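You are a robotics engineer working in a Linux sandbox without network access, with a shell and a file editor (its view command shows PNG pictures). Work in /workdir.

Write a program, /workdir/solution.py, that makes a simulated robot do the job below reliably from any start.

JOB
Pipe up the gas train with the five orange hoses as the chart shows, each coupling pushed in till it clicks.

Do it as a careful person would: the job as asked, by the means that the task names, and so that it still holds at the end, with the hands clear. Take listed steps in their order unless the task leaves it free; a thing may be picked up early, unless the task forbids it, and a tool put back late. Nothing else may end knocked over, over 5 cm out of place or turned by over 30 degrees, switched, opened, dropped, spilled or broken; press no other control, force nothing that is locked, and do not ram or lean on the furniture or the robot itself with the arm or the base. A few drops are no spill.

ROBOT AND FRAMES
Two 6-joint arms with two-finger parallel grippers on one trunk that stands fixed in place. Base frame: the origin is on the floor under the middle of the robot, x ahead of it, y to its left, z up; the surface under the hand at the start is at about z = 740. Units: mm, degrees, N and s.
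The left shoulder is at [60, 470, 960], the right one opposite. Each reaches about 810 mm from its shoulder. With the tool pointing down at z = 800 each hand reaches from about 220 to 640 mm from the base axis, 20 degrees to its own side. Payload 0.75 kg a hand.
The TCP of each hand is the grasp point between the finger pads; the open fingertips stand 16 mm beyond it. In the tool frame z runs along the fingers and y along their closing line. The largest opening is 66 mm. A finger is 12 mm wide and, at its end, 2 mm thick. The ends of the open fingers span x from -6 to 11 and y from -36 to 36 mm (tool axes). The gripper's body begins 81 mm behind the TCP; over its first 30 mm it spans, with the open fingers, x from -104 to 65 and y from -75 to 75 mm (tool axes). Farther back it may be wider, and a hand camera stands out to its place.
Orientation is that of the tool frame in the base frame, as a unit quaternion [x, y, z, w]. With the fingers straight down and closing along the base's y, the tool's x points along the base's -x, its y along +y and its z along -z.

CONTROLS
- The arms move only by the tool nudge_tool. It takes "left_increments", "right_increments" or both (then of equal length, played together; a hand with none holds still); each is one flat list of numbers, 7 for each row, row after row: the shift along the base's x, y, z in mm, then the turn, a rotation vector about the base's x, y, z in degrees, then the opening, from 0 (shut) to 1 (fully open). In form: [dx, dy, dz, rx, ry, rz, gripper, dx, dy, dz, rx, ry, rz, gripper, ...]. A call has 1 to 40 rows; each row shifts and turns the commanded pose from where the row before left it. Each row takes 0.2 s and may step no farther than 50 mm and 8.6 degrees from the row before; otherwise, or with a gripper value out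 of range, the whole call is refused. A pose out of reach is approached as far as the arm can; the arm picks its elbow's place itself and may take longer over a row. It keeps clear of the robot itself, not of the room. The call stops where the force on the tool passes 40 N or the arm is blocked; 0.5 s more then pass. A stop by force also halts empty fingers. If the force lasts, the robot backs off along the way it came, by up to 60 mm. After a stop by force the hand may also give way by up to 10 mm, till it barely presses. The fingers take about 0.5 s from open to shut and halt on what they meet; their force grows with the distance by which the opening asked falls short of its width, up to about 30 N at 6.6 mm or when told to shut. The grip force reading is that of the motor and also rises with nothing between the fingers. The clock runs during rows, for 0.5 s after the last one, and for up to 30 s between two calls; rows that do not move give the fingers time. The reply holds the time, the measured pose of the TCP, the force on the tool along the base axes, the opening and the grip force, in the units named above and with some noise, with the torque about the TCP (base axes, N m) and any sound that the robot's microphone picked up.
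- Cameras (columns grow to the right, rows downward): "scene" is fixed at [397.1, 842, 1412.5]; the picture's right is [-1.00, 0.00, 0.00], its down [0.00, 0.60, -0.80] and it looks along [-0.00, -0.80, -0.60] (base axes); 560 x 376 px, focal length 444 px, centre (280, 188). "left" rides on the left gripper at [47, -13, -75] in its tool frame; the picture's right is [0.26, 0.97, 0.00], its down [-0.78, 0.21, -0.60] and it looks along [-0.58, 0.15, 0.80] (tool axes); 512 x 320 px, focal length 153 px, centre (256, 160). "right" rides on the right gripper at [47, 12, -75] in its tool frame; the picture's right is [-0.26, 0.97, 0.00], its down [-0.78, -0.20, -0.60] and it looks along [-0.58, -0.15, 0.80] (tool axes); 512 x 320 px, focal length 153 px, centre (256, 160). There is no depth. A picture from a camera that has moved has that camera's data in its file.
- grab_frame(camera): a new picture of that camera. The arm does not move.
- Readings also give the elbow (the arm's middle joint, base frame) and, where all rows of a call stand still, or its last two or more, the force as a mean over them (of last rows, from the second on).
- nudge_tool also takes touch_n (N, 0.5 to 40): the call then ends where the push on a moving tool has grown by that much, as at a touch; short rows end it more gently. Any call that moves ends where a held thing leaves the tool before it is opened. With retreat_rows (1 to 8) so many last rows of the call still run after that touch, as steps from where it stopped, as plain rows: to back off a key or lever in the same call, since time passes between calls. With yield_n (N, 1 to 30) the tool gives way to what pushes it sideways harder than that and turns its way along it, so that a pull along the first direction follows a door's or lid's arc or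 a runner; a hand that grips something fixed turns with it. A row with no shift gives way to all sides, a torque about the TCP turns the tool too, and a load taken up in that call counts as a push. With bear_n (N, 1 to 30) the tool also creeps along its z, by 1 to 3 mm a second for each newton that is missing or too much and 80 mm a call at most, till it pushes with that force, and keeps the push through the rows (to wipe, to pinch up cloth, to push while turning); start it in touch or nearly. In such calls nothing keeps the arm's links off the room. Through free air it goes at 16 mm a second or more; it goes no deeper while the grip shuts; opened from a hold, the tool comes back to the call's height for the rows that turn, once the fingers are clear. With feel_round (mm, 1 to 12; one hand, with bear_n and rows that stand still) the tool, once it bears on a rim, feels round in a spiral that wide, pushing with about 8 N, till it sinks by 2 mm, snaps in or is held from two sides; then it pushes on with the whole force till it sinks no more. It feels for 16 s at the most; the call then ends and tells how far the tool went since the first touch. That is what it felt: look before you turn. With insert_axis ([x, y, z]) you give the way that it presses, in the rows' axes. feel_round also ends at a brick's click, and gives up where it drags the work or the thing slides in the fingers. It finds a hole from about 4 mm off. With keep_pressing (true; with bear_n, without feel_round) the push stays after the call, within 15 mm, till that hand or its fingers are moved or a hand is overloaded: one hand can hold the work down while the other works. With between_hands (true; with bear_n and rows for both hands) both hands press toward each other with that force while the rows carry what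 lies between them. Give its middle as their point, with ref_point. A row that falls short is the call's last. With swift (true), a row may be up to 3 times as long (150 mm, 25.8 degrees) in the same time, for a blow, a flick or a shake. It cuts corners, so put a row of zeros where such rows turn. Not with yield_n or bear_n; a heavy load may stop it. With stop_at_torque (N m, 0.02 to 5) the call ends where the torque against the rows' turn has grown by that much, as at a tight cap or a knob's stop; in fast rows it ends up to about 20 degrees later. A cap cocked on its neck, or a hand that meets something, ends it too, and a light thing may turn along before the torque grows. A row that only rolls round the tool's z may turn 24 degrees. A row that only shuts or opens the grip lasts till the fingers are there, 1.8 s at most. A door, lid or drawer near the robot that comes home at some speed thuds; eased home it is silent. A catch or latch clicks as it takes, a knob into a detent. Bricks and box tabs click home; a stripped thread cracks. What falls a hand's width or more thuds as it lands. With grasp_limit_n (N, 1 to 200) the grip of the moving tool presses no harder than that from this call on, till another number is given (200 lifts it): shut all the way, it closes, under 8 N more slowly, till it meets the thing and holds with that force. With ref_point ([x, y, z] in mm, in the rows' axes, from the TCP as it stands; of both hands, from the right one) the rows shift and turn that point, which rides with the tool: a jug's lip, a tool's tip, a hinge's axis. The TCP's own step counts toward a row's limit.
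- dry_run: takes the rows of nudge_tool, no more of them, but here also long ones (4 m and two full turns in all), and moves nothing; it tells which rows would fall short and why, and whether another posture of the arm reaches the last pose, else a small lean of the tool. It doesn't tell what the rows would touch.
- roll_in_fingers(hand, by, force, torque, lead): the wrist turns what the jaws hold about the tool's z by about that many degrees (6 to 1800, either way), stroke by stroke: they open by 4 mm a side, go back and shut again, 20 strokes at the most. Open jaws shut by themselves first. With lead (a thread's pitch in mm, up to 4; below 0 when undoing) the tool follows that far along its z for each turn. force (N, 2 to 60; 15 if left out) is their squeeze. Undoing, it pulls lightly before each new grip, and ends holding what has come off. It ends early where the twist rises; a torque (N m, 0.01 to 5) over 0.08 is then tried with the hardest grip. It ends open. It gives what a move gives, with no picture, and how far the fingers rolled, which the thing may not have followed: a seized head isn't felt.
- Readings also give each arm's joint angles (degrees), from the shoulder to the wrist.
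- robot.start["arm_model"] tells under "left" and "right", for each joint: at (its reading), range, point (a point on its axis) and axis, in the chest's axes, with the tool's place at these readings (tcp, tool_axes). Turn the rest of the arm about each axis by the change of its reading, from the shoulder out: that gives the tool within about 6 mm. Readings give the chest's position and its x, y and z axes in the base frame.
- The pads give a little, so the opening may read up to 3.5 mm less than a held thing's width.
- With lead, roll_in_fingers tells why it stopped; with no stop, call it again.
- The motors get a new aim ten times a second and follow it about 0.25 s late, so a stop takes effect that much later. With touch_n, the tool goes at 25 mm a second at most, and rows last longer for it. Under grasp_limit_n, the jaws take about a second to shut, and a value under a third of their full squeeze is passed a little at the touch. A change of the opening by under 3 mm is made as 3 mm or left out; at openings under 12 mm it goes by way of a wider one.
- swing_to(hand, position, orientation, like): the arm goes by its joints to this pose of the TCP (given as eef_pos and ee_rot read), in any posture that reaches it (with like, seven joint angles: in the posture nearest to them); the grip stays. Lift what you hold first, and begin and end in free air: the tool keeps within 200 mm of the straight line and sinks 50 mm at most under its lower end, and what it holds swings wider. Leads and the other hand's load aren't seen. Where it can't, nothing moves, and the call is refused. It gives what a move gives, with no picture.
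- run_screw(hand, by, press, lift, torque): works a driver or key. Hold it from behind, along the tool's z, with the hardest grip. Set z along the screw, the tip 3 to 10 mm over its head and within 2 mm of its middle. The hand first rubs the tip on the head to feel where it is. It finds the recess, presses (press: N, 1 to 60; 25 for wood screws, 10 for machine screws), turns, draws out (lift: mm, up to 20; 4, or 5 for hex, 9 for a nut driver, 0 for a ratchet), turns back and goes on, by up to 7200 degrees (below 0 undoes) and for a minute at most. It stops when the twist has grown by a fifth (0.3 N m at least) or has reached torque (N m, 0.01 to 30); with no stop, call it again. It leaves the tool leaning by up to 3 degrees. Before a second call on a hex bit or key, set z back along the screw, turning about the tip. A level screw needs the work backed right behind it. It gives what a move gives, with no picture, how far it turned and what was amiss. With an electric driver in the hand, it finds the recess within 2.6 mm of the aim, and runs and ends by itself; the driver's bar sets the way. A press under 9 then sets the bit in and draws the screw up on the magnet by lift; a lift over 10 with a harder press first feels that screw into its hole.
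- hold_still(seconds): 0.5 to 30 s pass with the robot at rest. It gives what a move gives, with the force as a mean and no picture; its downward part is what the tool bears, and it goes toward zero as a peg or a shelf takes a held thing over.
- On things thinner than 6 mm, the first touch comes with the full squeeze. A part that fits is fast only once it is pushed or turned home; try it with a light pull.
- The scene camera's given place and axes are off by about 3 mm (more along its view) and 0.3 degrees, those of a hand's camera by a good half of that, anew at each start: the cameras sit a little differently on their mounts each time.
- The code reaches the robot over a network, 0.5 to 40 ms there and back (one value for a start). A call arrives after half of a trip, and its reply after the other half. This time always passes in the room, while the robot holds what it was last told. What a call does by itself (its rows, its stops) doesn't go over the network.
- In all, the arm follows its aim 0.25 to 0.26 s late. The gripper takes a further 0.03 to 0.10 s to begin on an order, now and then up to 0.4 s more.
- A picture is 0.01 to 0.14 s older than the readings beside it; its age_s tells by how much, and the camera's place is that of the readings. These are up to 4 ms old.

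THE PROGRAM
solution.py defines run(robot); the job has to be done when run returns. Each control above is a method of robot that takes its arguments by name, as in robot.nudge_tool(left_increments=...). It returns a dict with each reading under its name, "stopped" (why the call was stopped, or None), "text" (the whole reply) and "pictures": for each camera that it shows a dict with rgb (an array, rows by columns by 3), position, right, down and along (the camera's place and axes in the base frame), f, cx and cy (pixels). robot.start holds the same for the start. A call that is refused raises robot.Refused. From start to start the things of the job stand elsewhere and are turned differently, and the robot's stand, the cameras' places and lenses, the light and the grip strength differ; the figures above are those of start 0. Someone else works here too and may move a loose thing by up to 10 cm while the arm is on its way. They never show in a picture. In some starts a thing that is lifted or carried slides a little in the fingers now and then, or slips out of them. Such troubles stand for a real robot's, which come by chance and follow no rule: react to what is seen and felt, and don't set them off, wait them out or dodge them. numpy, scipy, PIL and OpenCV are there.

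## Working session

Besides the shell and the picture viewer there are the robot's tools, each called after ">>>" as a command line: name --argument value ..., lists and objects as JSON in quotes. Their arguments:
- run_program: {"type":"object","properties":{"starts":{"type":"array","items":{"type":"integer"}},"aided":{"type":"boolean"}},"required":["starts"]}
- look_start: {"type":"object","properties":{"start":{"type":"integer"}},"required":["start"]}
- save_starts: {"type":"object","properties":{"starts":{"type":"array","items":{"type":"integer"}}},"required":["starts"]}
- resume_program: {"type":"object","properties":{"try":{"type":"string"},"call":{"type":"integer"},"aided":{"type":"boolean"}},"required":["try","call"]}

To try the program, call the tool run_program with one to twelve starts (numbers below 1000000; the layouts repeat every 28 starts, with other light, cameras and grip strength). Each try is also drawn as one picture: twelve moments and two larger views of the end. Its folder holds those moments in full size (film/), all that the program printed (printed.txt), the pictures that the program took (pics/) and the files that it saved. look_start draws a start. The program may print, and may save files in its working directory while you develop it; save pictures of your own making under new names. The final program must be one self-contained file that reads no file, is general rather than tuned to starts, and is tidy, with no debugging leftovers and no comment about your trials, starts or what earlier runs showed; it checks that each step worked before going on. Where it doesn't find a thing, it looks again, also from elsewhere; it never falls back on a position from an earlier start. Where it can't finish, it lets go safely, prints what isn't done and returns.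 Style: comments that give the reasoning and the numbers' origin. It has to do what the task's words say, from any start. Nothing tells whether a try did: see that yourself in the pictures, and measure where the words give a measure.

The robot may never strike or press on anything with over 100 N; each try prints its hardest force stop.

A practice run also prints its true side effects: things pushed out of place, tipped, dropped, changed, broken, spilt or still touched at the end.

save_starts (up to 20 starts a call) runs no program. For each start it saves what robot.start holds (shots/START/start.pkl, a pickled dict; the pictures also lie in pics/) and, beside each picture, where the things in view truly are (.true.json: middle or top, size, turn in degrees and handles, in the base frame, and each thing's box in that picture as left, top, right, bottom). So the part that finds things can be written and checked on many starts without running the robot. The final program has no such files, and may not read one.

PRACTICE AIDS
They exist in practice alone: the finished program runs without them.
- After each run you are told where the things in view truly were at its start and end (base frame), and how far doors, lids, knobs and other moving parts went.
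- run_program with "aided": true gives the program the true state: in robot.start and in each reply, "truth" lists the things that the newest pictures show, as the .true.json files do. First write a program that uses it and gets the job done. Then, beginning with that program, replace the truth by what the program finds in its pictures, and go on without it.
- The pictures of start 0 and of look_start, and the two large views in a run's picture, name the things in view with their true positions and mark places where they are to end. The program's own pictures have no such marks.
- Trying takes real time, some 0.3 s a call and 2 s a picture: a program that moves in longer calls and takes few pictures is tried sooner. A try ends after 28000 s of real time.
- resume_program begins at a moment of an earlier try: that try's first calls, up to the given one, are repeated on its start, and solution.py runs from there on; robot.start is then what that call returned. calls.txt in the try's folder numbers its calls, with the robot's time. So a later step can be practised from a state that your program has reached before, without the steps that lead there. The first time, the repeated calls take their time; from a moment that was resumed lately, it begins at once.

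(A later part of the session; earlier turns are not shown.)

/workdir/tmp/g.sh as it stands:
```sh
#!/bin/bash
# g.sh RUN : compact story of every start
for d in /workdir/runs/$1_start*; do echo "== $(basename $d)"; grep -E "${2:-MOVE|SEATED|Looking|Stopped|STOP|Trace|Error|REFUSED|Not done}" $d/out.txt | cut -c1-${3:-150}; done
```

>>> run_program --starts '[56,57,58,59,60,61,62,63,66,73,77,78]' --aided true

```text
start 56: the program ran to its end; ended at 1014 s after 717 calls; force stops 0; side effects: none; picture: runs/028_start56/film.png
truly, at the start (base frame, mm): gas hose middle [286.0, 160.0, 744.0]; hose coupling middle [273.0, 341.0, 747.0], turned 3.0 degrees; hose coupling middle [295.0, -21.0, 747.0], turned -177.0 degrees; gas hose middle [381.0, 18.0, 744.0]; hose coupling middle [412.0, 197.0, 747.0], turned -10.0 degrees; hose coupling middle [343.0, -160.0, 747.0], turned 168.0 degrees; gas hose middle [490.0, 121.0, 744.0]; hose coupling middle [487.0, 301.0, 747.0], turned 5.0 degrees; hose coupling middle [464.0, -58.0, 747.0], turned 169.0 degrees; gas hose middle [433.0, -101.0, 744.0]; hose coupling middle [444.0, 81.0, 747.0], turned -5.0 degrees; hose coupling middle [427.0, -282.0, 747.0], turned 180.0 degrees; gas hose middle [465.0, 189.0, 745.0]; hose coupling middle [440.0, 369.0, 747.0], turned 6.0 degrees; hose coupling middle [493.0, 10.0, 748.0], turned -169.0 degrees; hose chart middle [755.0, 175.0, 913.0], turned -107.0 degrees
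truly, at the end (base frame, mm): gas hose middle [561.0, 171.0, 968.0]; hose coupling middle [555.0, 255.0, 877.0], turned 52.0 degrees; hose coupling middle [555.0, 95.0, 877.0], turned 50.0 degrees; gas hose middle [549.0, -172.0, 969.0]; hose coupling middle [555.0, -249.0, 877.0], turned 58.0 degrees; hose coupling middle [555.0, -113.0, 877.0], turned 135.0 degrees; gas hose middle [553.0, 242.0, 960.0]; hose coupling middle [555.0, 347.0, 877.0], turned 21.0 degrees; hose coupling middle [555.0, 140.0, 877.0], turned 71.0 degrees; gas hose middle [556.0, 119.0, 965.0]; hose coupling middle [554.0, 210.0, 877.0], turned 123.0 degrees; hose coupling middle [555.0, 25.0, 877.0], turned 164.0 degrees; gas hose middle [553.0, -115.0, 964.0]; hose coupling middle [555.0, -20.0, 877.0], turned 41.0 degrees; hose coupling middle [555.0, -206.0, 877.0], turned 61.0 degrees; yellow tray middle [400.0, -505.0, 757.0], turned -90.0 degrees
real 963 s, 717 calls

start 57: the program ran to its end; ended at 903 s after 654 calls; force stops 0; side effects: none; picture: runs/028_start57/film.png
truly, at the start (base frame, mm): gas hose middle [279.0, 209.0, 744.0]; hose coupling middle [267.0, 390.0, 747.0], turned 3.0 degrees; hose coupling middle [288.0, 28.0, 747.0], turned -177.0 degrees; gas hose middle [423.0, 7.0, 744.0]; hose coupling middle [403.0, 187.0, 747.0], turned 8.0 degrees; hose coupling middle [429.0, -175.0, 747.0], turned -179.0 degrees; gas hose middle [326.0, 119.0, 744.0]; hose coupling middle [358.0, 298.0, 747.0], turned -11.0 degrees; hose coupling middle [291.0, -59.0, 747.0], turned 169.0 degrees; gas hose middle [407.0, 0.0, 747.0]; hose coupling middle [441.0, 178.0, 748.0], turned -11.0 degrees; hose coupling middle [370.0, -178.0,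 747.0], turned 169.0 degrees; gas hose middle [463.0, 167.0, 744.0]; hose coupling middle [460.0, 348.0, 747.0], turned 1.0 degrees; hose coupling middle [464.0, -15.0, 747.0], turned -179.0 degrees; reactor lid middle [505.0, 605.0, 760.0], turned -90.0 degrees
truly, at the end (base frame, mm): gas hose middle [554.0, 245.0, 961.0]; hose coupling middle [555.0, 347.0, 877.0], turned 137.0 degrees; hose coupling middle [555.0, 140.0, 877.0], turned 120.0 degrees; gas hose middle [550.0, -173.0, 970.0]; hose coupling middle [555.0, -249.0, 877.0], turned 105.0 degrees; hose coupling middle [556.0, -113.0, 877.0], turned 134.0 degrees; gas hose middle [553.0, 123.0, 964.0]; hose coupling middle [555.0, 25.0, 877.0], turned 122.0 degrees; hose coupling middle [555.0, 210.0, 877.0], turned 134.0 degrees; gas hose middle [554.0, -115.0, 964.0]; hose coupling middle [555.0, -20.0, 877.0], turned 76.0 degrees; hose coupling middle [554.0, -206.0, 877.0], turned 26.0 degrees; gas hose middle [549.0, 182.0, 968.0]; hose coupling middle [555.0, 255.0, 877.0], turned 129.0 degrees; hose coupling middle [555.0, 96.0, 877.0], turned 120.0 degrees; yellow tray middle [400.0, -505.0, 757.0], turned -90.0 degrees
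real 892 s, 654 calls

start 58: the program ran to its end; ended at 973 s after 687 calls; force stops 0; side effects: none; picture: runs/028_start58/film.png
truly, at the start (base frame, mm): gas hose middle [289.0, 203.0, 744.0]; hose coupling middle [298.0, 21.0, 747.0], turned -177.0 degrees; gas hose middle [318.0, 6.0, 744.0]; hose coupling middle [313.0, 188.0, 747.0], turned 1.0 degrees; hose coupling middle [320.0, -175.0, 747.0], turned -179.0 degrees; gas hose middle [371.0, 207.0, 744.0]; hose coupling middle [394.0, 387.0, 747.0], turned -8.0 degrees; hose coupling middle [346.0, 27.0, 747.0], turned 172.0 degrees; gas hose middle [426.0, 0.0, 745.0]; hose coupling middle [472.0, 176.0, 747.0], turned -17.0 degrees; hose coupling middle [392.0, -178.0, 747.0], turned 173.0 degrees; gas hose middle [451.0, 143.0, 744.0]; hose coupling middle [407.0, 319.0, 747.0], turned 13.0 degrees; hose coupling middle [491.0, -34.0, 747.0], turned -167.0 degrees; reactor lid middle [505.0, 605.0, 760.0], turned -90.0 degrees; sealing ring middle [335.0, 620.0, 746.0], turned -90.0 degrees
truly, at the end (base frame, mm): gas hose middle [559.0, -116.0, 965.0]; hose coupling middle [555.0, -20.0, 877.0], turned 36.0 degrees; hose coupling middle [555.0, -206.0, 877.0], turned 48.0 degrees; gas hose middle [560.0, 117.0, 964.0]; hose coupling middle [555.0, 210.0, 877.0], turned 43.0 degrees; hose coupling middle [555.0, 25.0, 877.0], turned 60.0 degrees; gas hose middle [562.0, 245.0, 960.0]; hose coupling middle [555.0, 347.0, 877.0], turned 129.0 degrees; hose coupling middle [555.0, 140.0, 877.0], turned 121.0 degrees; gas hose middle [556.0, -184.0, 971.0]; hose coupling middle [555.0, -112.0, 877.0], turned 50.0 degrees; hose coupling middle [554.0, -250.0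, 877.0], turned 53.0 degrees; gas hose middle [556.0, 173.0, 968.0]; hose coupling middle [555.0, 255.0, 877.0], turned 63.0 degrees; hose coupling middle [555.0, 95.0, 877.0], turned 70.0 degrees; yellow tray middle [400.0, -505.0, 757.0], turned -90.0 degrees
real 921 s, 687 calls

start 59: the program ran to its end; ended at 961 s after 706 calls; force stops 0; side effects: none; picture: runs/028_start59/film.png
truly, at the start (base frame, mm): gas hose middle [239.0, 52.0, 744.0]; hose coupling middle [260.0, 233.0, 747.0], turned -7.0 degrees; hose coupling middle [214.0, -128.0, 747.0], turned 173.0 degrees; gas hose middle [272.0, -241.0, 744.0]; hose coupling middle [259.0, -59.0, 747.0], turned 4.0 degrees; hose coupling middle [282.0, -422.0, 747.0], turned -176.0 degrees; gas hose middle [401.0, -81.0, 744.0]; hose coupling middle [378.0, 99.0, 747.0], turned 7.0 degrees; hose coupling middle [421.0, -262.0, 747.0], turned -173.0 degrees; gas hose middle [375.0, -183.0, 744.0]; hose coupling middle [375.0, -1.0, 747.0], turned 0.0 degrees; hose coupling middle [372.0, -364.0, 747.0], turned 180.0 degrees; gas hose middle [324.0, -30.0, 744.0]; hose coupling middle [337.0, 151.0, 747.0], turned -4.0 degrees; hose coupling middle [309.0, -211.0, 747.0], turned 176.0 degrees; hose chart middle [712.0, -187.0, 913.0], turned -75.0 degrees
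truly, at the end (base frame, mm): gas hose middle [499.0, 23.0, 968.0]; hose coupling middle [505.0, 105.0, 877.0], turned 63.0 degrees; hose coupling middle [504.0, -55.0, 877.0], turned 2.0 degrees; gas hose middle [486.0, -321.0, 967.0]; hose coupling middle [504.0, -399.0, 878.0], turned 125.0 degrees; hose coupling middle [505.0, -263.0, 877.0], turned 122.0 degrees; gas hose middle [511.0, -36.0, 964.0]; hose coupling middle [505.0, 60.0, 877.0], turned 51.0 degrees; hose coupling middle [505.0, -126.0, 877.0], turned 71.0 degrees; gas hose middle [497.0, -257.0, 963.0]; hose coupling middle [504.0, -355.0, 877.0], turned 114.0 degrees; hose coupling middle [505.0, -170.0, 877.0], turned 134.0 degrees; gas hose middle [505.0, 91.0, 960.0]; hose coupling middle [505.0, 197.0, 877.0], turned 50.0 degrees; hose coupling middle [505.0, -11.0, 877.0], turned 2.0 degrees; sealing ring middle [285.0, 470.0, 746.0], turned -90.0 degrees
real 895 s, 706 calls

start 60: the program ran to its end; ended at 999 s after 713 calls; force stops 0; side effects: none; picture: runs/028_start60/film.png
truly, at the start (base frame, mm): gas hose middle [297.0, 133.0, 744.0]; hose coupling middle [307.0, 315.0, 747.0], turned -4.0 degrees; hose coupling middle [283.0, -48.0, 747.0], turned 176.0 degrees; gas hose middle [343.0, -36.0, 744.0]; hose coupling middle [345.0, 146.0, 747.0], turned -1.0 degrees; hose coupling middle [339.0, -217.0, 747.0], turned 179.0 degrees; gas hose middle [478.0, -12.0, 744.0]; hose coupling middle [497.0, 169.0, 747.0], turned -7.0 degrees; hose coupling middle [455.0, -192.0, 747.0], turned 173.0 degrees; gas hose middle [389.0, -112.0, 744.0]; hose coupling middle [411.0, 68.0, 747.0], turned -7.0 degrees; hose coupling middle [365.0, -292.0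, 747.0], turned 173.0 degrees; gas hose middle [436.0, 174.0, 744.0]; hose coupling middle [402.0, 352.0, 747.0], turned 10.0 degrees; hose coupling middle [467.0, -5.0, 747.0], turned -170.0 degrees; hose chart middle [738.0, 96.0, 913.0], turned -103.0 degrees
truly, at the end (base frame, mm): gas hose middle [550.0, 132.0, 968.0]; hose coupling middle [554.0, 46.0, 877.0], turned 127.0 degrees; hose coupling middle [555.0, 205.0, 877.0], turned 135.0 degrees; gas hose middle [540.0, -155.0, 961.0]; hose coupling middle [554.0, -255.0, 877.0], turned 77.0 degrees; hose coupling middle [555.0, -70.0, 877.0], turned 132.0 degrees; gas hose middle [547.0, 66.0, 963.0]; hose coupling middle [555.0, 161.0, 877.0], turned -50.0 degrees; hose coupling middle [555.0, -26.0, 877.0], turned 171.0 degrees; gas hose middle [556.0, -234.0, 971.0]; hose coupling middle [555.0, -162.0, 877.0], turned 50.0 degrees; hose coupling middle [555.0, -299.0, 877.0], turned 43.0 degrees; gas hose middle [549.0, 189.0, 959.0]; hose coupling middle [555.0, 298.0, 878.0], turned 52.0 degrees; hose coupling middle [555.0, 90.0, 877.0], turned 33.0 degrees; yellow tray middle [400.0, -555.0, 757.0], turned -90.0 degrees
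real 927 s, 713 calls

start 61: the program ran to its end; ended at 986 s after 708 calls; force stops 0; side effects: none; picture: runs/028_start61/film.png
truly, at the start (base frame, mm): gas hose middle [263.0, 46.0, 744.0]; hose coupling middle [261.0, 227.0, 747.0], turned 0.0 degrees; hose coupling middle [262.0, -136.0, 747.0], turned -180.0 degrees; gas hose middle [435.0, -112.0, 744.0]; hose coupling middle [439.0, 69.0, 747.0], turned -4.0 degrees; hose coupling middle [439.0, -294.0, 747.0], turned -176.0 degrees; gas hose middle [437.0, -71.0, 748.0]; hose coupling middle [365.0, 96.0, 747.0], turned 23.0 degrees; hose coupling middle [500.0, -242.0, 747.0], turned -162.0 degrees; gas hose middle [368.0, -105.0, 744.0]; hose coupling middle [333.0, 74.0, 747.0], turned 11.0 degrees; hose coupling middle [400.0, -283.0, 747.0], turned -169.0 degrees; gas hose middle [445.0, 101.0, 744.0]; hose coupling middle [392.0, 274.0, 747.0], turned 17.0 degrees; hose coupling middle [495.0, -74.0, 747.0], turned -163.0 degrees; hose chart middle [708.0, -130.0, 913.0], turned -89.0 degrees
truly, at the end (base frame, mm): gas hose middle [554.0, 142.0, 961.0]; hose coupling middle [555.0, 247.0, 877.0], turned 49.0 degrees; hose coupling middle [555.0, 40.0, 877.0], turned 59.0 degrees; gas hose middle [548.0, -217.0, 963.0]; hose coupling middle [555.0, -305.0, 877.0], turned 59.0 degrees; hose coupling middle [554.0, -120.0, 877.0], turned 130.0 degrees; gas hose middle [557.0, 15.0, 964.0]; hose coupling middle [555.0, 110.0, 877.0], turned 81.0 degrees; hose coupling middle [555.0, -76.0, 877.0], turned 61.0 degrees; gas hose middle [557.0, -285.0, 971.0]; hose coupling middle [555.0, -212.0, 877.0], turned 50.0 degrees; hose coupling middle [555.0, -350.0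, 877.0], turned 43.0 degrees; gas hose middle [560.0, 70.0, 968.0]; hose coupling middle [555.0, 155.0, 877.0], turned 50.0 degrees; hose coupling middle [555.0, -5.0, 877.0], turned 69.0 degrees; sealing ring middle [335.0, 520.0, 746.0], turned -90.0 degrees
real 937 s, 708 calls

start 62: the program ran to its end; ended at 1001 s after 718 calls; force stops 0; side effects: none; picture: runs/028_start62/film.png
truly, at the start (base frame, mm): gas hose middle [294.0, 293.0, 744.0]; hose coupling middle [351.0, 466.0, 747.0], turned -19.0 degrees; hose coupling middle [235.0, 122.0, 747.0], turned 161.0 degrees; gas hose middle [338.0, 31.0, 744.0]; hose coupling middle [372.0, 209.0, 747.0], turned -15.0 degrees; hose coupling middle [320.0, -149.0, 747.0], turned 177.0 degrees; gas hose middle [320.0, 127.0, 744.0]; hose coupling middle [343.0, 307.0, 747.0], turned -10.0 degrees; hose coupling middle [304.0, -54.0, 747.0], turned 176.0 degrees; gas hose middle [368.0, -63.0, 744.0]; hose coupling middle [361.0, 118.0, 747.0], turned -2.0 degrees; hose coupling middle [396.0, -242.0, 747.0], turned -166.0 degrees; gas hose middle [426.0, 77.0, 744.0]; hose coupling middle [385.0, 253.0, 747.0], turned 16.0 degrees; hose coupling middle [450.0, -103.0, 747.0], turned -174.0 degrees; hose chart middle [665.0, 141.0, 913.0], turned -94.0 degrees
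truly, at the end (base frame, mm): gas hose middle [501.0, 176.0, 968.0]; hose coupling middle [505.0, 255.0, 877.0], turned -129.0 degrees; hose coupling middle [504.0, 96.0, 877.0], turned -170.0 degrees; gas hose middle [503.0, -184.0, 971.0]; hose coupling middle [505.0, -112.0, 877.0], turned 61.0 degrees; hose coupling middle [505.0, -249.0, 877.0], turned 29.0 degrees; gas hose middle [502.0, 241.0, 960.0]; hose coupling middle [505.0, 347.0, 877.0], turned 51.0 degrees; hose coupling middle [504.0, 140.0, 877.0], turned 1.0 degrees; gas hose middle [509.0, 114.0, 964.0]; hose coupling middle [505.0, 210.0, 877.0], turned 48.0 degrees; hose coupling middle [505.0, 24.0, 877.0], turned 41.0 degrees; gas hose middle [509.0, -116.0, 965.0]; hose coupling middle [505.0, -20.0, 877.0], turned 52.0 degrees; hose coupling middle [505.0, -206.0, 877.0], turned 51.0 degrees; yellow tray middle [350.0, -505.0, 757.0], turned -90.0 degrees
real 945 s, 718 calls

start 63: the program ran to its end; ended at 1030 s after 701 calls; force stops 0; side effects: none; picture: runs/028_start63/film.png
truly, at the start (base frame, mm): gas hose middle [314.0, 169.0, 744.0]; hose coupling middle [347.0, 347.0, 747.0], turned -11.0 degrees; hose coupling middle [277.0, -9.0, 747.0], turned 169.0 degrees; gas hose middle [366.0, -140.0, 744.0]; hose coupling middle [348.0, 41.0, 747.0], turned 5.0 degrees; hose coupling middle [380.0, -321.0, 747.0], turned -175.0 degrees; gas hose middle [379.0, 48.0, 746.0]; hose coupling middle [406.0, 227.0, 747.0], turned -8.0 degrees; hose coupling middle [344.0, -130.0, 748.0], turned 168.0 degrees; gas hose middle [457.0, -179.0, 744.0]; hose coupling middle [469.0, 2.0, 747.0], turned -2.0 degrees; hose coupling middle [432.0, -358.0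, 747.0], turned 171.0 degrees; gas hose middle [487.0, 13.0, 744.0]; hose coupling middle [476.0, 194.0, 747.0], turned 4.0 degrees; hose coupling middle [497.0, -168.0, 747.0], turned -175.0 degrees
truly, at the end (base frame, mm): gas hose middle [543.0, 151.0, 956.0]; hose coupling middle [555.0, 40.0, 877.0], turned 98.0 degrees; hose coupling middle [555.0, 247.0, 877.0], turned 133.0 degrees; gas hose middle [555.0, 20.0, 965.0]; hose coupling middle [554.0, 111.0, 877.0], turned 123.0 degrees; hose coupling middle [555.0, -75.0, 877.0], turned 130.0 degrees; gas hose middle [546.0, -209.0, 964.0]; hose coupling middle [555.0, -306.0, 877.0], turned 135.0 degrees; hose coupling middle [555.0, -120.0, 877.0], turned 161.0 degrees; gas hose middle [638.0, -218.0, 897.0]; hose coupling middle [555.0, -212.0, 877.0], turned 116.0 degrees; gas hose middle [487.0, 13.0, 744.0]; hose coupling middle [476.0, 194.0, 747.0], turned 4.0 degrees; hose coupling middle [497.0, -168.0, 747.0], turned -175.0 degrees; sealing ring middle [335.0, 520.0, 746.0], turned -90.0 degrees; yellow tray middle [400.0, -605.0, 757.0], turned -90.0 degrees
real 937 s, 701 calls

start 66: the program ran to its end; ended at 1066 s after 754 calls; force stops 0; side effects: none; picture: runs/028_start66/film.png
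truly, at the start (base frame, mm): gas hose middle [251.0, 101.0, 744.0]; hose coupling middle [278.0, 281.0, 747.0], turned -9.0 degrees; hose coupling middle [221.0, -78.0, 747.0], turned 171.0 degrees; gas hose middle [374.0, 5.0, 745.0]; hose coupling middle [356.0, 186.0, 747.0], turned 4.0 degrees; hose coupling middle [397.0, -175.0, 751.0], turned -171.0 degrees; gas hose middle [411.0, 30.0, 751.0]; hose coupling middle [438.0, 209.0, 748.0], turned -14.0 degrees; hose coupling middle [372.0, -146.0, 748.0], turned 176.0 degrees; gas hose middle [387.0, -135.0, 747.0]; hose coupling middle [429.0, 41.0, 748.0], turned -16.0 degrees; hose coupling middle [339.0, -310.0, 747.0], turned 163.0 degrees; gas hose middle [408.0, 73.0, 746.0]; hose coupling middle [391.0, 252.0, 748.0], turned 9.0 degrees; hose coupling middle [407.0, -108.0, 748.0], turned -179.0 degrees; hose chart middle [678.0, -73.0, 913.0], turned -99.0 degrees
truly, at the end (base frame, mm): gas hose middle [516.0, 69.0, 963.0]; hose coupling middle [505.0, 161.0, 877.0], turned 109.0 degrees; hose coupling middle [505.0, -25.0, 877.0], turned 129.0 degrees; gas hose middle [499.0, -161.0, 964.0]; hose coupling middle [506.0, -69.0, 877.0], turned 42.0 degrees; hose coupling middle [505.0, -255.0, 877.0], turned -77.0 degrees; gas hose middle [504.0, 196.0, 959.0]; hose coupling middle [505.0, 298.0, 877.0], turned 126.0 degrees; hose coupling middle [505.0, 90.0, 877.0], turned 147.0 degrees; gas hose middle [483.0, -206.0, 946.0]; hose coupling middle [505.0, -299.0, 877.0], turned 24.0 degrees; hose coupling middle [505.0, -163.0, 877.0], turned 132.0 degrees; gas hose middle [505.0, 141.0, 963.0]; hose coupling middle [505.0, 46.0, 877.0], turned -84.0 degrees; hose coupling middle [504.0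, 205.0, 877.0], turned -125.0 degrees; yellow tray middle [350.0, -555.0, 757.0], turned -90.0 degrees
real 1070 s, 754 calls

start 73: the program ran to its end; ended at 1145 s after 814 calls; force stops 1, the hardest at 40 N; side effects: none; picture: runs/028_start73/film.png
truly, at the start (base frame, mm): gas hose middle [231.0, 246.0, 744.0]; hose coupling middle [221.0, 427.0, 747.0], turned 3.0 degrees; hose coupling middle [237.0, 65.0, 747.0], turned -177.0 degrees; gas hose middle [265.0, -69.0, 744.0]; hose coupling middle [277.0, 113.0, 747.0], turned -4.0 degrees; hose coupling middle [251.0, -250.0, 747.0], turned 176.0 degrees; gas hose middle [347.0, 230.0, 744.0]; hose coupling middle [362.0, 410.0, 747.0], turned -5.0 degrees; hose coupling middle [329.0, 49.0, 747.0], turned 175.0 degrees; gas hose middle [347.0, 4.0, 744.0]; hose coupling middle [369.0, 184.0, 747.0], turned -8.0 degrees; hose coupling middle [321.0, -175.0, 747.0], turned 172.0 degrees; gas hose middle [418.0, 219.0, 744.0]; hose coupling middle [449.0, 398.0, 747.0], turned -10.0 degrees; hose coupling middle [384.0, 40.0, 747.0], turned 170.0 degrees; hose chart middle [715.0, 119.0, 913.0], turned -85.0 degrees
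truly, at the end (base frame, mm): gas hose middle [496.0, -181.0, 970.0]; hose coupling middle [505.0, -112.0, 877.0], turned 80.0 degrees; hose coupling middle [504.0, -249.0, 877.0], turned 31.0 degrees; gas hose middle [500.0, -116.0, 964.0]; hose coupling middle [505.0, -20.0, 877.0], turned 69.0 degrees; hose coupling middle [505.0, -205.0, 877.0], turned -49.0 degrees; gas hose middle [505.0, 176.0, 969.0]; hose coupling middle [505.0, 254.0, 877.0], turned 99.0 degrees; hose coupling middle [505.0, 96.0, 877.0], turned 119.0 degrees; gas hose middle [510.0, 120.0, 964.0]; hose coupling middle [505.0, 210.0, 877.0], turned 146.0 degrees; hose coupling middle [505.0, 25.0, 877.0], turned 128.0 degrees; gas hose middle [507.0, 245.0, 961.0]; hose coupling middle [505.0, 347.0, 877.0], turned 101.0 degrees; hose coupling middle [505.0, 140.0, 877.0], turned 120.0 degrees; yellow tray middle [350.0, -505.0, 757.0], turned -90.0 degrees
real 1150 s, 814 calls

start 77: the program ran to its end; ended at 1091 s after 763 calls; force stops 0; side effects: none; picture: runs/028_start77/film.png
truly, at the start (base frame, mm): gas hose middle [322.0, 140.0, 744.0]; hose coupling middle [371.0, 314.0, 747.0], turned -16.0 degrees; hose coupling middle [270.0, -34.0, 747.0], turned 164.0 degrees; gas hose middle [427.0, -90.0, 751.0]; hose coupling middle [524.0, 63.0, 759.0], turned -33.0 degrees; hose coupling middle [328.0, -243.0, 747.0], turned 148.0 degrees; gas hose middle [430.0, 15.0, 744.0]; hose coupling middle [369.0, 186.0, 747.0], turned 21.0 degrees; hose coupling middle [481.0, -159.0, 747.0], turned -164.0 degrees; gas hose middle [415.0, -172.0, 744.0]; hose coupling middle [417.0, 10.0, 747.0], turned 2.0 degrees; hose coupling middle [405.0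, -353.0, 747.0], turned 178.0 degrees; gas hose middle [449.0, 101.0, 744.0]; hose coupling middle [419.0, 280.0, 747.0], turned 8.0 degrees; hose coupling middle [483.0, -77.0, 747.0], turned -166.0 degrees
truly, at the end (base frame, mm): gas hose middle [553.0, 150.0, 958.0]; hose coupling middle [555.0, 40.0, 877.0], turned 95.0 degrees; hose coupling middle [555.0, 247.0, 877.0], turned 135.0 degrees; gas hose middle [556.0, -285.0, 971.0]; hose coupling middle [555.0, -212.0, 877.0], turned 30.0 degrees; hose coupling middle [555.0, -350.0, 877.0], turned 48.0 degrees; gas hose middle [550.0, 71.0, 968.0]; hose coupling middle [555.0, 154.0, 877.0], turned 50.0 degrees; hose coupling middle [555.0, -5.0, 877.0], turned 69.0 degrees; gas hose middle [560.0, -210.0, 964.0]; hose coupling middle [554.0, -120.0, 877.0], turned -174.0 degrees; hose coupling middle [555.0, -305.0, 877.0], turned 12.0 degrees; gas hose middle [555.0, 14.0, 965.0]; hose coupling middle [555.0, 110.0, 877.0], turned 50.0 degrees; hose coupling middle [555.0, -76.0, 877.0], turned 61.0 degrees; sealing ring middle [335.0, 520.0, 746.0], turned -90.0 degrees
real 1029 s, 763 calls

start 78: the program ran to its end; ended at 937 s after 688 calls; force stops 0; side effects: none; picture: runs/028_start78/film.png
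truly, at the start (base frame, mm): gas hose middle [246.0, 140.0, 744.0]; hose coupling middle [276.0, 319.0, 747.0], turned -10.0 degrees; hose coupling middle [214.0, -38.0, 747.0], turned 170.0 degrees; gas hose middle [243.0, -227.0, 744.0]; hose coupling middle [274.0, -48.0, 747.0], turned -10.0 degrees; hose coupling middle [210.0, -406.0, 747.0], turned 170.0 degrees; gas hose middle [307.0, -14.0, 744.0]; hose coupling middle [284.0, 166.0, 747.0], turned 6.0 degrees; hose coupling middle [326.0, -195.0, 747.0], turned -173.0 degrees; gas hose middle [396.0, -179.0, 744.0]; hose coupling middle [355.0, -2.0, 747.0], turned 13.0 degrees; hose coupling middle [434.0, -357.0, 747.0], turned -167.0 degrees; gas hose middle [395.0, 80.0, 744.0]; hose coupling middle [364.0, 259.0, 747.0], turned 9.0 degrees; hose coupling middle [423.0, -99.0, 747.0], turned -171.0 degrees
truly, at the end (base frame, mm): gas hose middle [508.0, 22.0, 968.0]; hose coupling middle [505.0, 105.0, 877.0], turned 51.0 degrees; hose coupling middle [505.0, -55.0, 877.0], turned 62.0 degrees; gas hose middle [503.0, -334.0, 971.0]; hose coupling middle [505.0, -262.0, 877.0], turned 49.0 degrees; hose coupling middle [505.0, -400.0, 877.0], turned 32.0 degrees; gas hose middle [510.0, -46.0, 960.0]; hose coupling middle [505.0, 61.0, 877.0], turned 52.0 degrees; hose coupling middle [505.0, -126.0, 877.0], turned 48.0 degrees; gas hose middle [508.0, -265.0, 964.0]; hose coupling middle [505.0, -170.0, 877.0], turned 51.0 degrees; hose coupling middle [505.0, -356.0, 877.0], turned 41.0 degrees; gas hose middle [504.0, 90.0, 960.0]; hose coupling middle [505.0, 197.0, 877.0], turned 50.0 degrees; hose coupling middle [505.0, -11.0, 877.0], turned 64.0 degrees; sealing ring middle [285.0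, 470.0, 746.0], turned -90.0 degrees
real 868 s, 688 calls
```

```bash
cd /workdir && ls runs | tail -13 | tr '\n' ' '; tmp/g.sh 028 'DROP|Looking|Letting|Stopped|Trace|Error|REFUSED|MOVE None|SEATED.*False|INSPECT.*None|left in|STOP|astride|Not done' 130
```

```text
027_start82 028_start56 028_start57 028_start58 028_start59 028_start60 028_start61 028_start62 028_start63 028_start66 028_start73 028_start77 028_start78 == 028_start56
[40] DROP first [-231.7   52.5  821.7]
[43] Looking again: the arm was stopped on its way
[115] DROP second [ -0.4  35.2 910.7]
[118] Looking again: the stem could not be lined up
[122] left in TRAP OUT None
[153] DROP second [-99.8  20.4 856.2]
[156] Looking again: the arm was stopped on its way
[359] DROP first [-107.4 -171.7  957.2]
[362] Looking again: the arm was stopped on its way
== 028_start57
[262] DROP second [ -5.8 197.7 904.8]
[265] Looking again: the stem could not be lined up
[269] left in WASHER IN None
[295] DROP second [-121.2  193.4  804.4]
[298] Looking again: the hose is caught
[335] DROP second [ -4.8 196.9 900.6]
[337] Looking again: the stem could not be lined up
[341] left in WASHER IN None
[413] DROP first [-100.  -168.6  953.6]
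[416] Looking again: the arm was stopped on its way
== 028_start58
[94] DROP second [ -3.6 288.1 903.7]
[96] Looking again: the stem could not be lined up
[106] left in NITROGEN OUT None
[186] DROP first [ -6.9 -43.5 907.9]
[189] Looking again: the stem could not be lined up
[194] left in DRYER IN None
[385] MOVE None bare left cost 1.6 [563.9  73.4 909.3] [-0.1 -0.4 -0.9] None [ -47.7   39.7   71.2   54.3   41.8 -103.3]
[460] DROP first [-115.8 -170.5  960.2]
[463] Looking again: the arm was stopped on its way
== 028_start59
[44] DROP first [-198.1 -222.8  826. ]
[47] Looking again: the arm was stopped on its way
[78] DROP first [ -34.8 -179.3  915.2]
[81] Looking again: the hand was stopped near the port
[160] DROP second [ -4.4 -32.5 912.7]
[163] Looking again: the stem could not be lined up
[170] left in DRYER IN None
[201] DROP second [ -4.5 -35.6 902.4]
[203] Looking again: the stem could not be lined up
[207] left in DRYER IN None
== 028_start60
[149] DROP first [-126.9  -53.7  943.9]
[152] Looking again: the arm was stopped on its way
[428] DROP second [-75.1  85.5 916.8]
[431] Looking again: the arm was stopped on its way
[527] DROP first [-85.8 -41.9 945.3]
[530] Looking again: the arm was stopped on its way
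[557] DROP first [-120.5  -29.7  961.4]
[559] Looking again: the arm was stopped on its way
== 028_start61
[157] DROP first [ -5.1 158.8 911.8]
[160] Looking again: the stem could not be lined up
[169] left in WASHER OUT None
[189] DROP first [-285.7  -74.5  827.4]
[192] Looking again: the arm was stopped on its way
[277] DROP second [-121.7   30.4  789.2]
[280] Looking again: the hose is caught
[370] DROP first [-101.6  -76.4  956.4]
[373] Looking again: the arm was stopped on its way
[628] Looking again: the port cannot be reached with this grip
== 028_start62
[45] DROP first [-60.7 201.5 927. ]
[48] Looking again: the hand was stopped near the port
[181] DROP first [-121.6 -282.5  944.7]
[184] Looking again: the arm was stopped on its way
[212] DROP first [-119.8 -283.7  827.9]
[215] Looking again: the arm was stopped on its way
[355] DROP first [-183.8 -196.7  784. ]
[358] Looking again: the hose is caught
== 028_start63
[39] DROP first [-157.9  266.2  893.9]
[42] Looking again: the arm was stopped on its way
[71] DROP first [  -8.3 -163.9  909.6]
[74] Looking again: the stem could not be lined up
[78] left in BUBBLER IN None
[95] Looking again: the nut is not between the fingers
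[115] DROP first [-204.2   71.6  799.3]
[118] Looking again: the hose is caught
[150] DROP first [-30.9 -42.  918. ]
[153] Looking again: the hand was stopped near the port
[579] Looking again: the hose's loose end is not seen within reach
[594] Looking again: the hose's loose end is not seen within reach
[610] Looking again: the hose's loose end is not seen within reach
[626] Looking again: the hose's loose end is not seen within reach
[652] Looking again: the hose's loose end is not seen within reach
[668] Looking again: the hose's loose end is not seen within reach
[684] Looking again: the hose's loose end is not seen within reach
[700] Looking again: the hose's loose end is not seen within reach
[701] Not done: WASHER IN
[701] Not done: TRAP OUT
[701] Not done: FLASK OUT
== 028_start66
[40] DROP first [-84.8 -76.9 934.6]
[43] Looking again: the arm was stopped on its way
[128] DROP second [-130.   131.5  817. ]
[130] Looking again: the hose is caught
[157] DROP second [-111.3  136.8  845.2]
[160] Looking again: the arm was stopped on its way
[191] DROP second [ -3.9 150.7 903.7]
[193] Looking again: the stem could not be lined up
[200] left in WASHER OUT None
[651] MOVE None  right cost 7.2 [ 458.4 -127.6  762.9] [ 0. -0. -1.] None [ 57.9  46.1 101.5 -96.3  50.6 139.2]
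== 028_start73
[168] DROP first [ -43.7 -262.4  920.3]
[171] Looking again: the hand was stopped near the port
[198] DROP first [-169.3   52.5  813.8]
[201] Looking again: the arm was stopped on its way
[228] DROP first [ -20.5 -180.9  908.9]
[231] Looking again: the hand was stopped near the port
[318] DROP second [ -4.1 -79.3 903.4]
[320] Looking again: the stem could not be lined up
[324] left in DRYER OUT None
[505] STOP left stopped in row 3 (left hand): the force on the tool passed its limit at 40 N (the readings are from after the stop
== 028_start77
[89] DROP second [-102.5  352.7  819.6]
[92] Looking again: the arm was stopped on its way
[171] DROP first [  -8.4 -162.9  906.3]
[174] Looking again: the stem could not be lined up
[178] left in BUBBLER IN None
[267] DROP second [-102.3  -14.8  859.8]
[270] Looking again: the arm was stopped on its way
[352] DROP first [ -8.1 202.4 904.5]
[355] Looking again: the stem could not be lined up
[364] left in WASHER IN None
[474] Looking again: the coupling is not where it was
[488] Looking again: the coupling is not where it was
[608] Looking again: the coupling is not where it was
== 028_start78
[142] DROP first [-143.8  323.1  820.5]
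[145] Looking again: the arm was stopped on its way
[218] DROP second [-117.1  -25.6  803.1]
[221] Looking again: the hose is caught
[252] DROP second [ -4.8 -34.6 899.5]
[254] Looking again: the stem could not be lined up
[261] left in DRYER IN None
[291] DROP second [-88.4 -25.5 884.6]
[294] Looking again: the arm was stopped on its way
```

View /workdir/runs/028_start63/film.png

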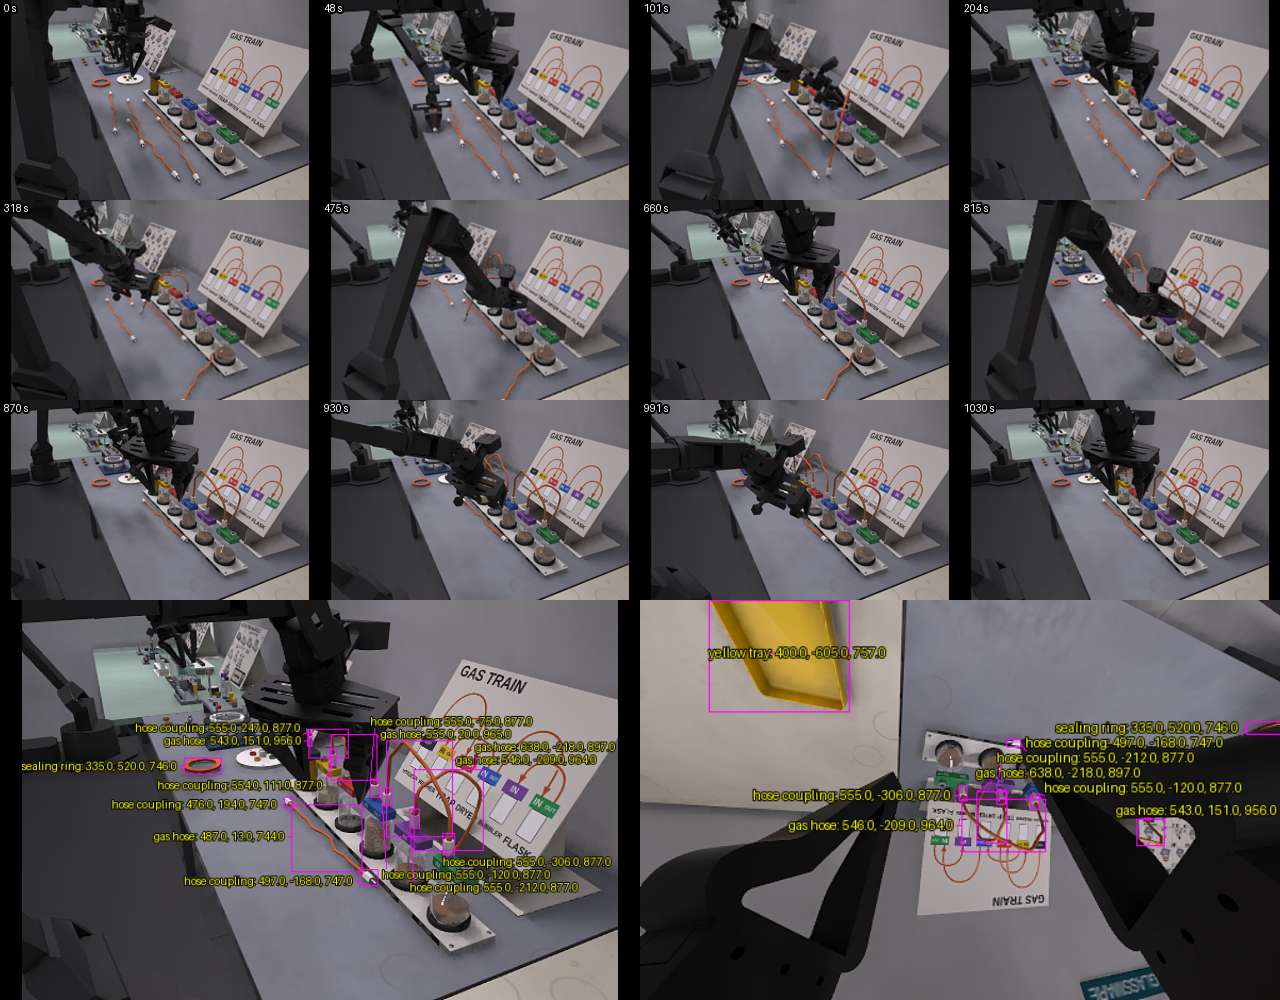

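```bash
cd /workdir && wc -l src/*.py && cat mk.sh && cat src/h_job.py
```

```text
   137 src/a_kin.py
   377 src/b_see.py
   396 src/c_find.py
   168 src/d_arm.py
   315 src/e_plan.py
   122 src/f_job.py
   304 src/g_plug.py
   178 src/h_job.py
  1997 total
#!/bin/bash
# usage: mk.sh [experiment]   -> dev build
cat src/*.py $1 dev/tap.py > solution.py; python -m py_compile solution.py && rm -rf __pycache__


# ---------------------------------------------------------------- the job

class Job(Fitter):
    """Decides what comes next. A hose is finished before another is begun, so that there is never
    a doubt which loose coupling belongs to it."""

    def __init__(self, robot):
        super().__init__(robot)
        self.failed_at = []  # where couplings lay when a move with them went wrong

    def on_bench(self, points):
        """Where a loose coupling can be: not on the stand, the chart or a socket."""
        x, y, z = np.moveaxis(self.room.local(points), -1, 0)
        seated = (abs(x) < 55) & (z > SOCKET_TOP - 45)
        return (points[..., 0] > PLATFORM_EDGE) & (x < CHART_GAP) & (abs(y) < 620) & (z < 900) & ~seated

    def survey(self, again):
        """Views of the table from above, two by each hand; from other places if it is not the first try."""
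        views, shift = [], self.room.random.uniform(-50, 50, 3) * [.6, 1, .6] * again
        for side in sorted(self.arms, key=lambda side: side != self.arm.side):
            s = OUTWARD[side]
            views += self.looks_from([([330, s * 170, 1050] + shift, 0, 0), ([370, s * 200, 1040] + shift, 0, 18)], [side])
        return views

    def first_end(self, pairs):
        """Find the loose hoses and choose the move that begins the next one."""
        views = self.survey(self.setbacks > 0)
        hoses = find_hoses(views, self.on_bench)
        for hose in hoses:
            for c in hose.ends:
                c.trouble = (awkwardness(c, hose, hoses, views, self.calibration.rack()[0][0] - TABLE_DEPTH)
                             + 2 * sum(norm(c.centre - at) < 20 for at in self.failed_at))
        print("found", [(round(h.quality, 2), [(c.centre.round().tolist(), round(c.score, 2), round(float(c.trouble), 1)) for c in h.ends]) for h in hoses]) #D
        planner = Planner(self.room, self.setbacks)
        move = self.clear_rack(planner, hoses, pairs) if self.setbacks < 4 else Move()
        if move.grasp is None:
            move = planner.begin(hoses, pairs)
        if move.grasp is None:
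            raise Trouble("no loose coupling is seen within reach")
        return move

    def clear_rack(self, planner, hoses, pairs):
        """If a hose lies across the rack, it has to come off before finished ones fence it in; and
        before that, whatever lies on its near end has to go to ports well away from it."""
        for hose in hoses:
            c = hose.ends[0]
            near, far = self.room.local(c.centre - np.outer([0, .6 * SPAN], level(c.axis)))
            if c.centre[2] < TABLE + 50 and near[0] < -PLATE_HALF[0] and far[0] > 0:
                share = near[0] / (near[0] - far[0])
                y = near[1] + share * (far[1] - near[1])
                if abs(y) < PLATE_HALF[1]:
                    on_top = [other for other in hoses if other is not hose and other.quality > .65
                              and norm(stretch(other.curve, np.arange(0, SPAN, 4))[0][:, :2] - c.centre[:2], axis=1).min() < 45]
                    away = [pair for pair in pairs if abs(np.mean([PORTS[name][1] for name in pair]) - y) > 160]
                    print("astride", c.centre, y, len(on_top), away) #D
                    if on_top and away:
                        return planner.begin(on_top, away)
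                    return planner.pull_off(c, c.centre - level(c.axis) * share * .6 * SPAN)
        return Move()

    def free_end(self, anchor, port):
        """Follow the hose that hangs from anchor to its loose end, and choose how to take that."""
        room, top = self.room, self.room.port(anchor)
        middle = room.hose[len(room.hose) // 2] if len(room.hose) else top
        x, y, t = top[0], middle[1], np.sign(middle[1] - top[1] + .1)
        shift = room.random.uniform(-40, 40, 3) * (self.setbacks > 0)
        views = []
        for stations in ([([x - 230, y - t * 150, 960], t * 40, 40), ([x - 240, y, 1040], 0, 38), ([x - 230, y + t * 100, 1000], -t * 25, 40)],
                         [([x - 170, y + t * 220, 1060], -t * 50, 25), ([x - 130, y, 1130], 0, 10), ([x - 170, y - t * 260, 1060], t * 50, 25)]):
            views += self.looks_from([(place + shift, azimuth, pitch) for place, azimuth, pitch in stations]) + [self.scene()]
            room.hose, guess, quality = trace(views, Coupling(top + UP * NUT_HALF, -UP), hanging=True)
            print("traced q %.2f" % quality, len(views), guess.centre, guess.axis, "dist %.0f az %.0f" % (norm((guess.centre - top)[:2]), azimuth_of(guess.centre - top) / DEG)) #D
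            note("traced", curve=room.hose, count=len(views), top=top) #D
            near = self.close_up(guess.centre)
            end = confirmed(guess, near)
            self.truth("end", end or guess) #D
            # A free end stands on its tip. One that lies flat is held down by other hoses, or is one of theirs.
            if end is not None and (end.axis[2] < -.5 or self.setbacks >= 3):
                break
            views, end = views + near, None
        planner = Planner(room, self.setbacks)
        move = Move() if end is None else planner.last_move(end, anchor, port)
        if move.grasp is None and quality > .65:
            move = planner.draw_out(anchor, port)
        if move.grasp is None:
            raise Trouble("the hose's loose end is not seen within reach")
        return move

    def left_in(self, port):
        """Look for a coupling that has stayed in this port. If it is upright it only needs a push;
        if it is askew, this returns the move that takes it and sets it in afresh."""
        top = self.room.port(port)
        c = surest(find_couplings(self.close_up(top + UP * 18), lambda points: norm(points - top - UP * 25, axis=-1) < 22))
        self.doubted = None
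        print("left in", port, c and (c.centre - top, c.axis, c.score)) #D
        if c is None or norm((c.tip - top)[:2]) > 12:
            return None
        move = Planner(self.room, self.setbacks).move(c, port)
        if c.axis[2] > -np.cos(10 * DEG) and move.grasp is not None:
            return move
        self.room.plugged.add(port)
        return None

    def step(self, pairs):
        """Plug in one more coupling, or bring one to where that can be done."""
        room = self.room
        begun = [sorted(pair, key=lambda port: port not in room.plugged) for pair in pairs if room.plugged & set(pair)]
        anchor, port = begun[0] if begun else (None, None)
        if self.doubted:
            move = self.left_in(self.doubted)
            if move is None:
                return
        elif begun:
            move = self.free_end(anchor, port)
        else:
            room.hose = room.hose[:0]
            move = self.first_end(pairs)
        print("MOVE", move.port, "bare" * move.bare, move.grasp.side, "cost %.1f" % move.cost, move.coupling.centre, move.coupling.axis, move.trail and round(move.trail / DEG), move.grasp.q / DEG) #D
        self.failed_at.append(move.coupling.centre)
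        if move.port is None:
            self.relay(move)
            self.setbacks += 1  # so that a hose is not passed to and fro for ever
            if anchor:
                room.hose = hanging(room.port(anchor), azimuth_of(forward(move.rest.side, move.rest.q)[0] - room.port(anchor)))[0]
        else:
            self.plug(move, anchor)
            self.setbacks = 0
            if move.trail is not None:
                room.hose = hanging(room.port(move.port), move.trail)[0]
        self.failed_at.pop()

    def inspect(self):
        """Look along the rack; a coupling that does not show flush is no longer taken to be home."""
        origin, axes = self.calibration.rack()
        views = self.looks_from([(origin + axes @ [-150, y, 915], -np.sign(origin[1] + y) * 10, 60)
                                 for y in np.array([260, 130, 0, -130, -260]) * OUTWARD[self.arm.side]])
        for port in PORTS:
            top = self.room.port(port)
            near = sorted((view for view in views if view.pinned and view.sees(top + UP * 30)), key=lambda view: norm(view.eye - top))
            gap = standing(near[:2], top) if near else None
            print("INSPECT", port, gap) #D
            if gap is None or gap > FLUSH:
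                self.home.discard(port)

    def pipe_up(self):
        self.calibrate()
        inspected = False
        while self.setbacks < 8:
            pairs = [pair for pair in PAIRS if not self.room.plugged >= set(pair)]
            try:
                if self.room.plugged - self.home:
                    self.seat(min(self.room.plugged - self.home))
                elif pairs:
                    self.step(pairs)
                    inspected = False
                elif inspected:
                    return
                else:
                    self.inspect()
                    inspected = True
            except (Trouble, self.robot.Refused) as trouble:
                print("Looking again:", trouble)
                self.setbacks += 1
                self.put_down()


def run(robot):
    job = Job(robot)
    for task in (job.pipe_up, job.park):
        try:
            task()
        except (Trouble, robot.Refused) as trouble:
            print("Stopped:", trouble)
    for port in PORTS:
        if port not in job.home:
            print("Not done:", port)
```

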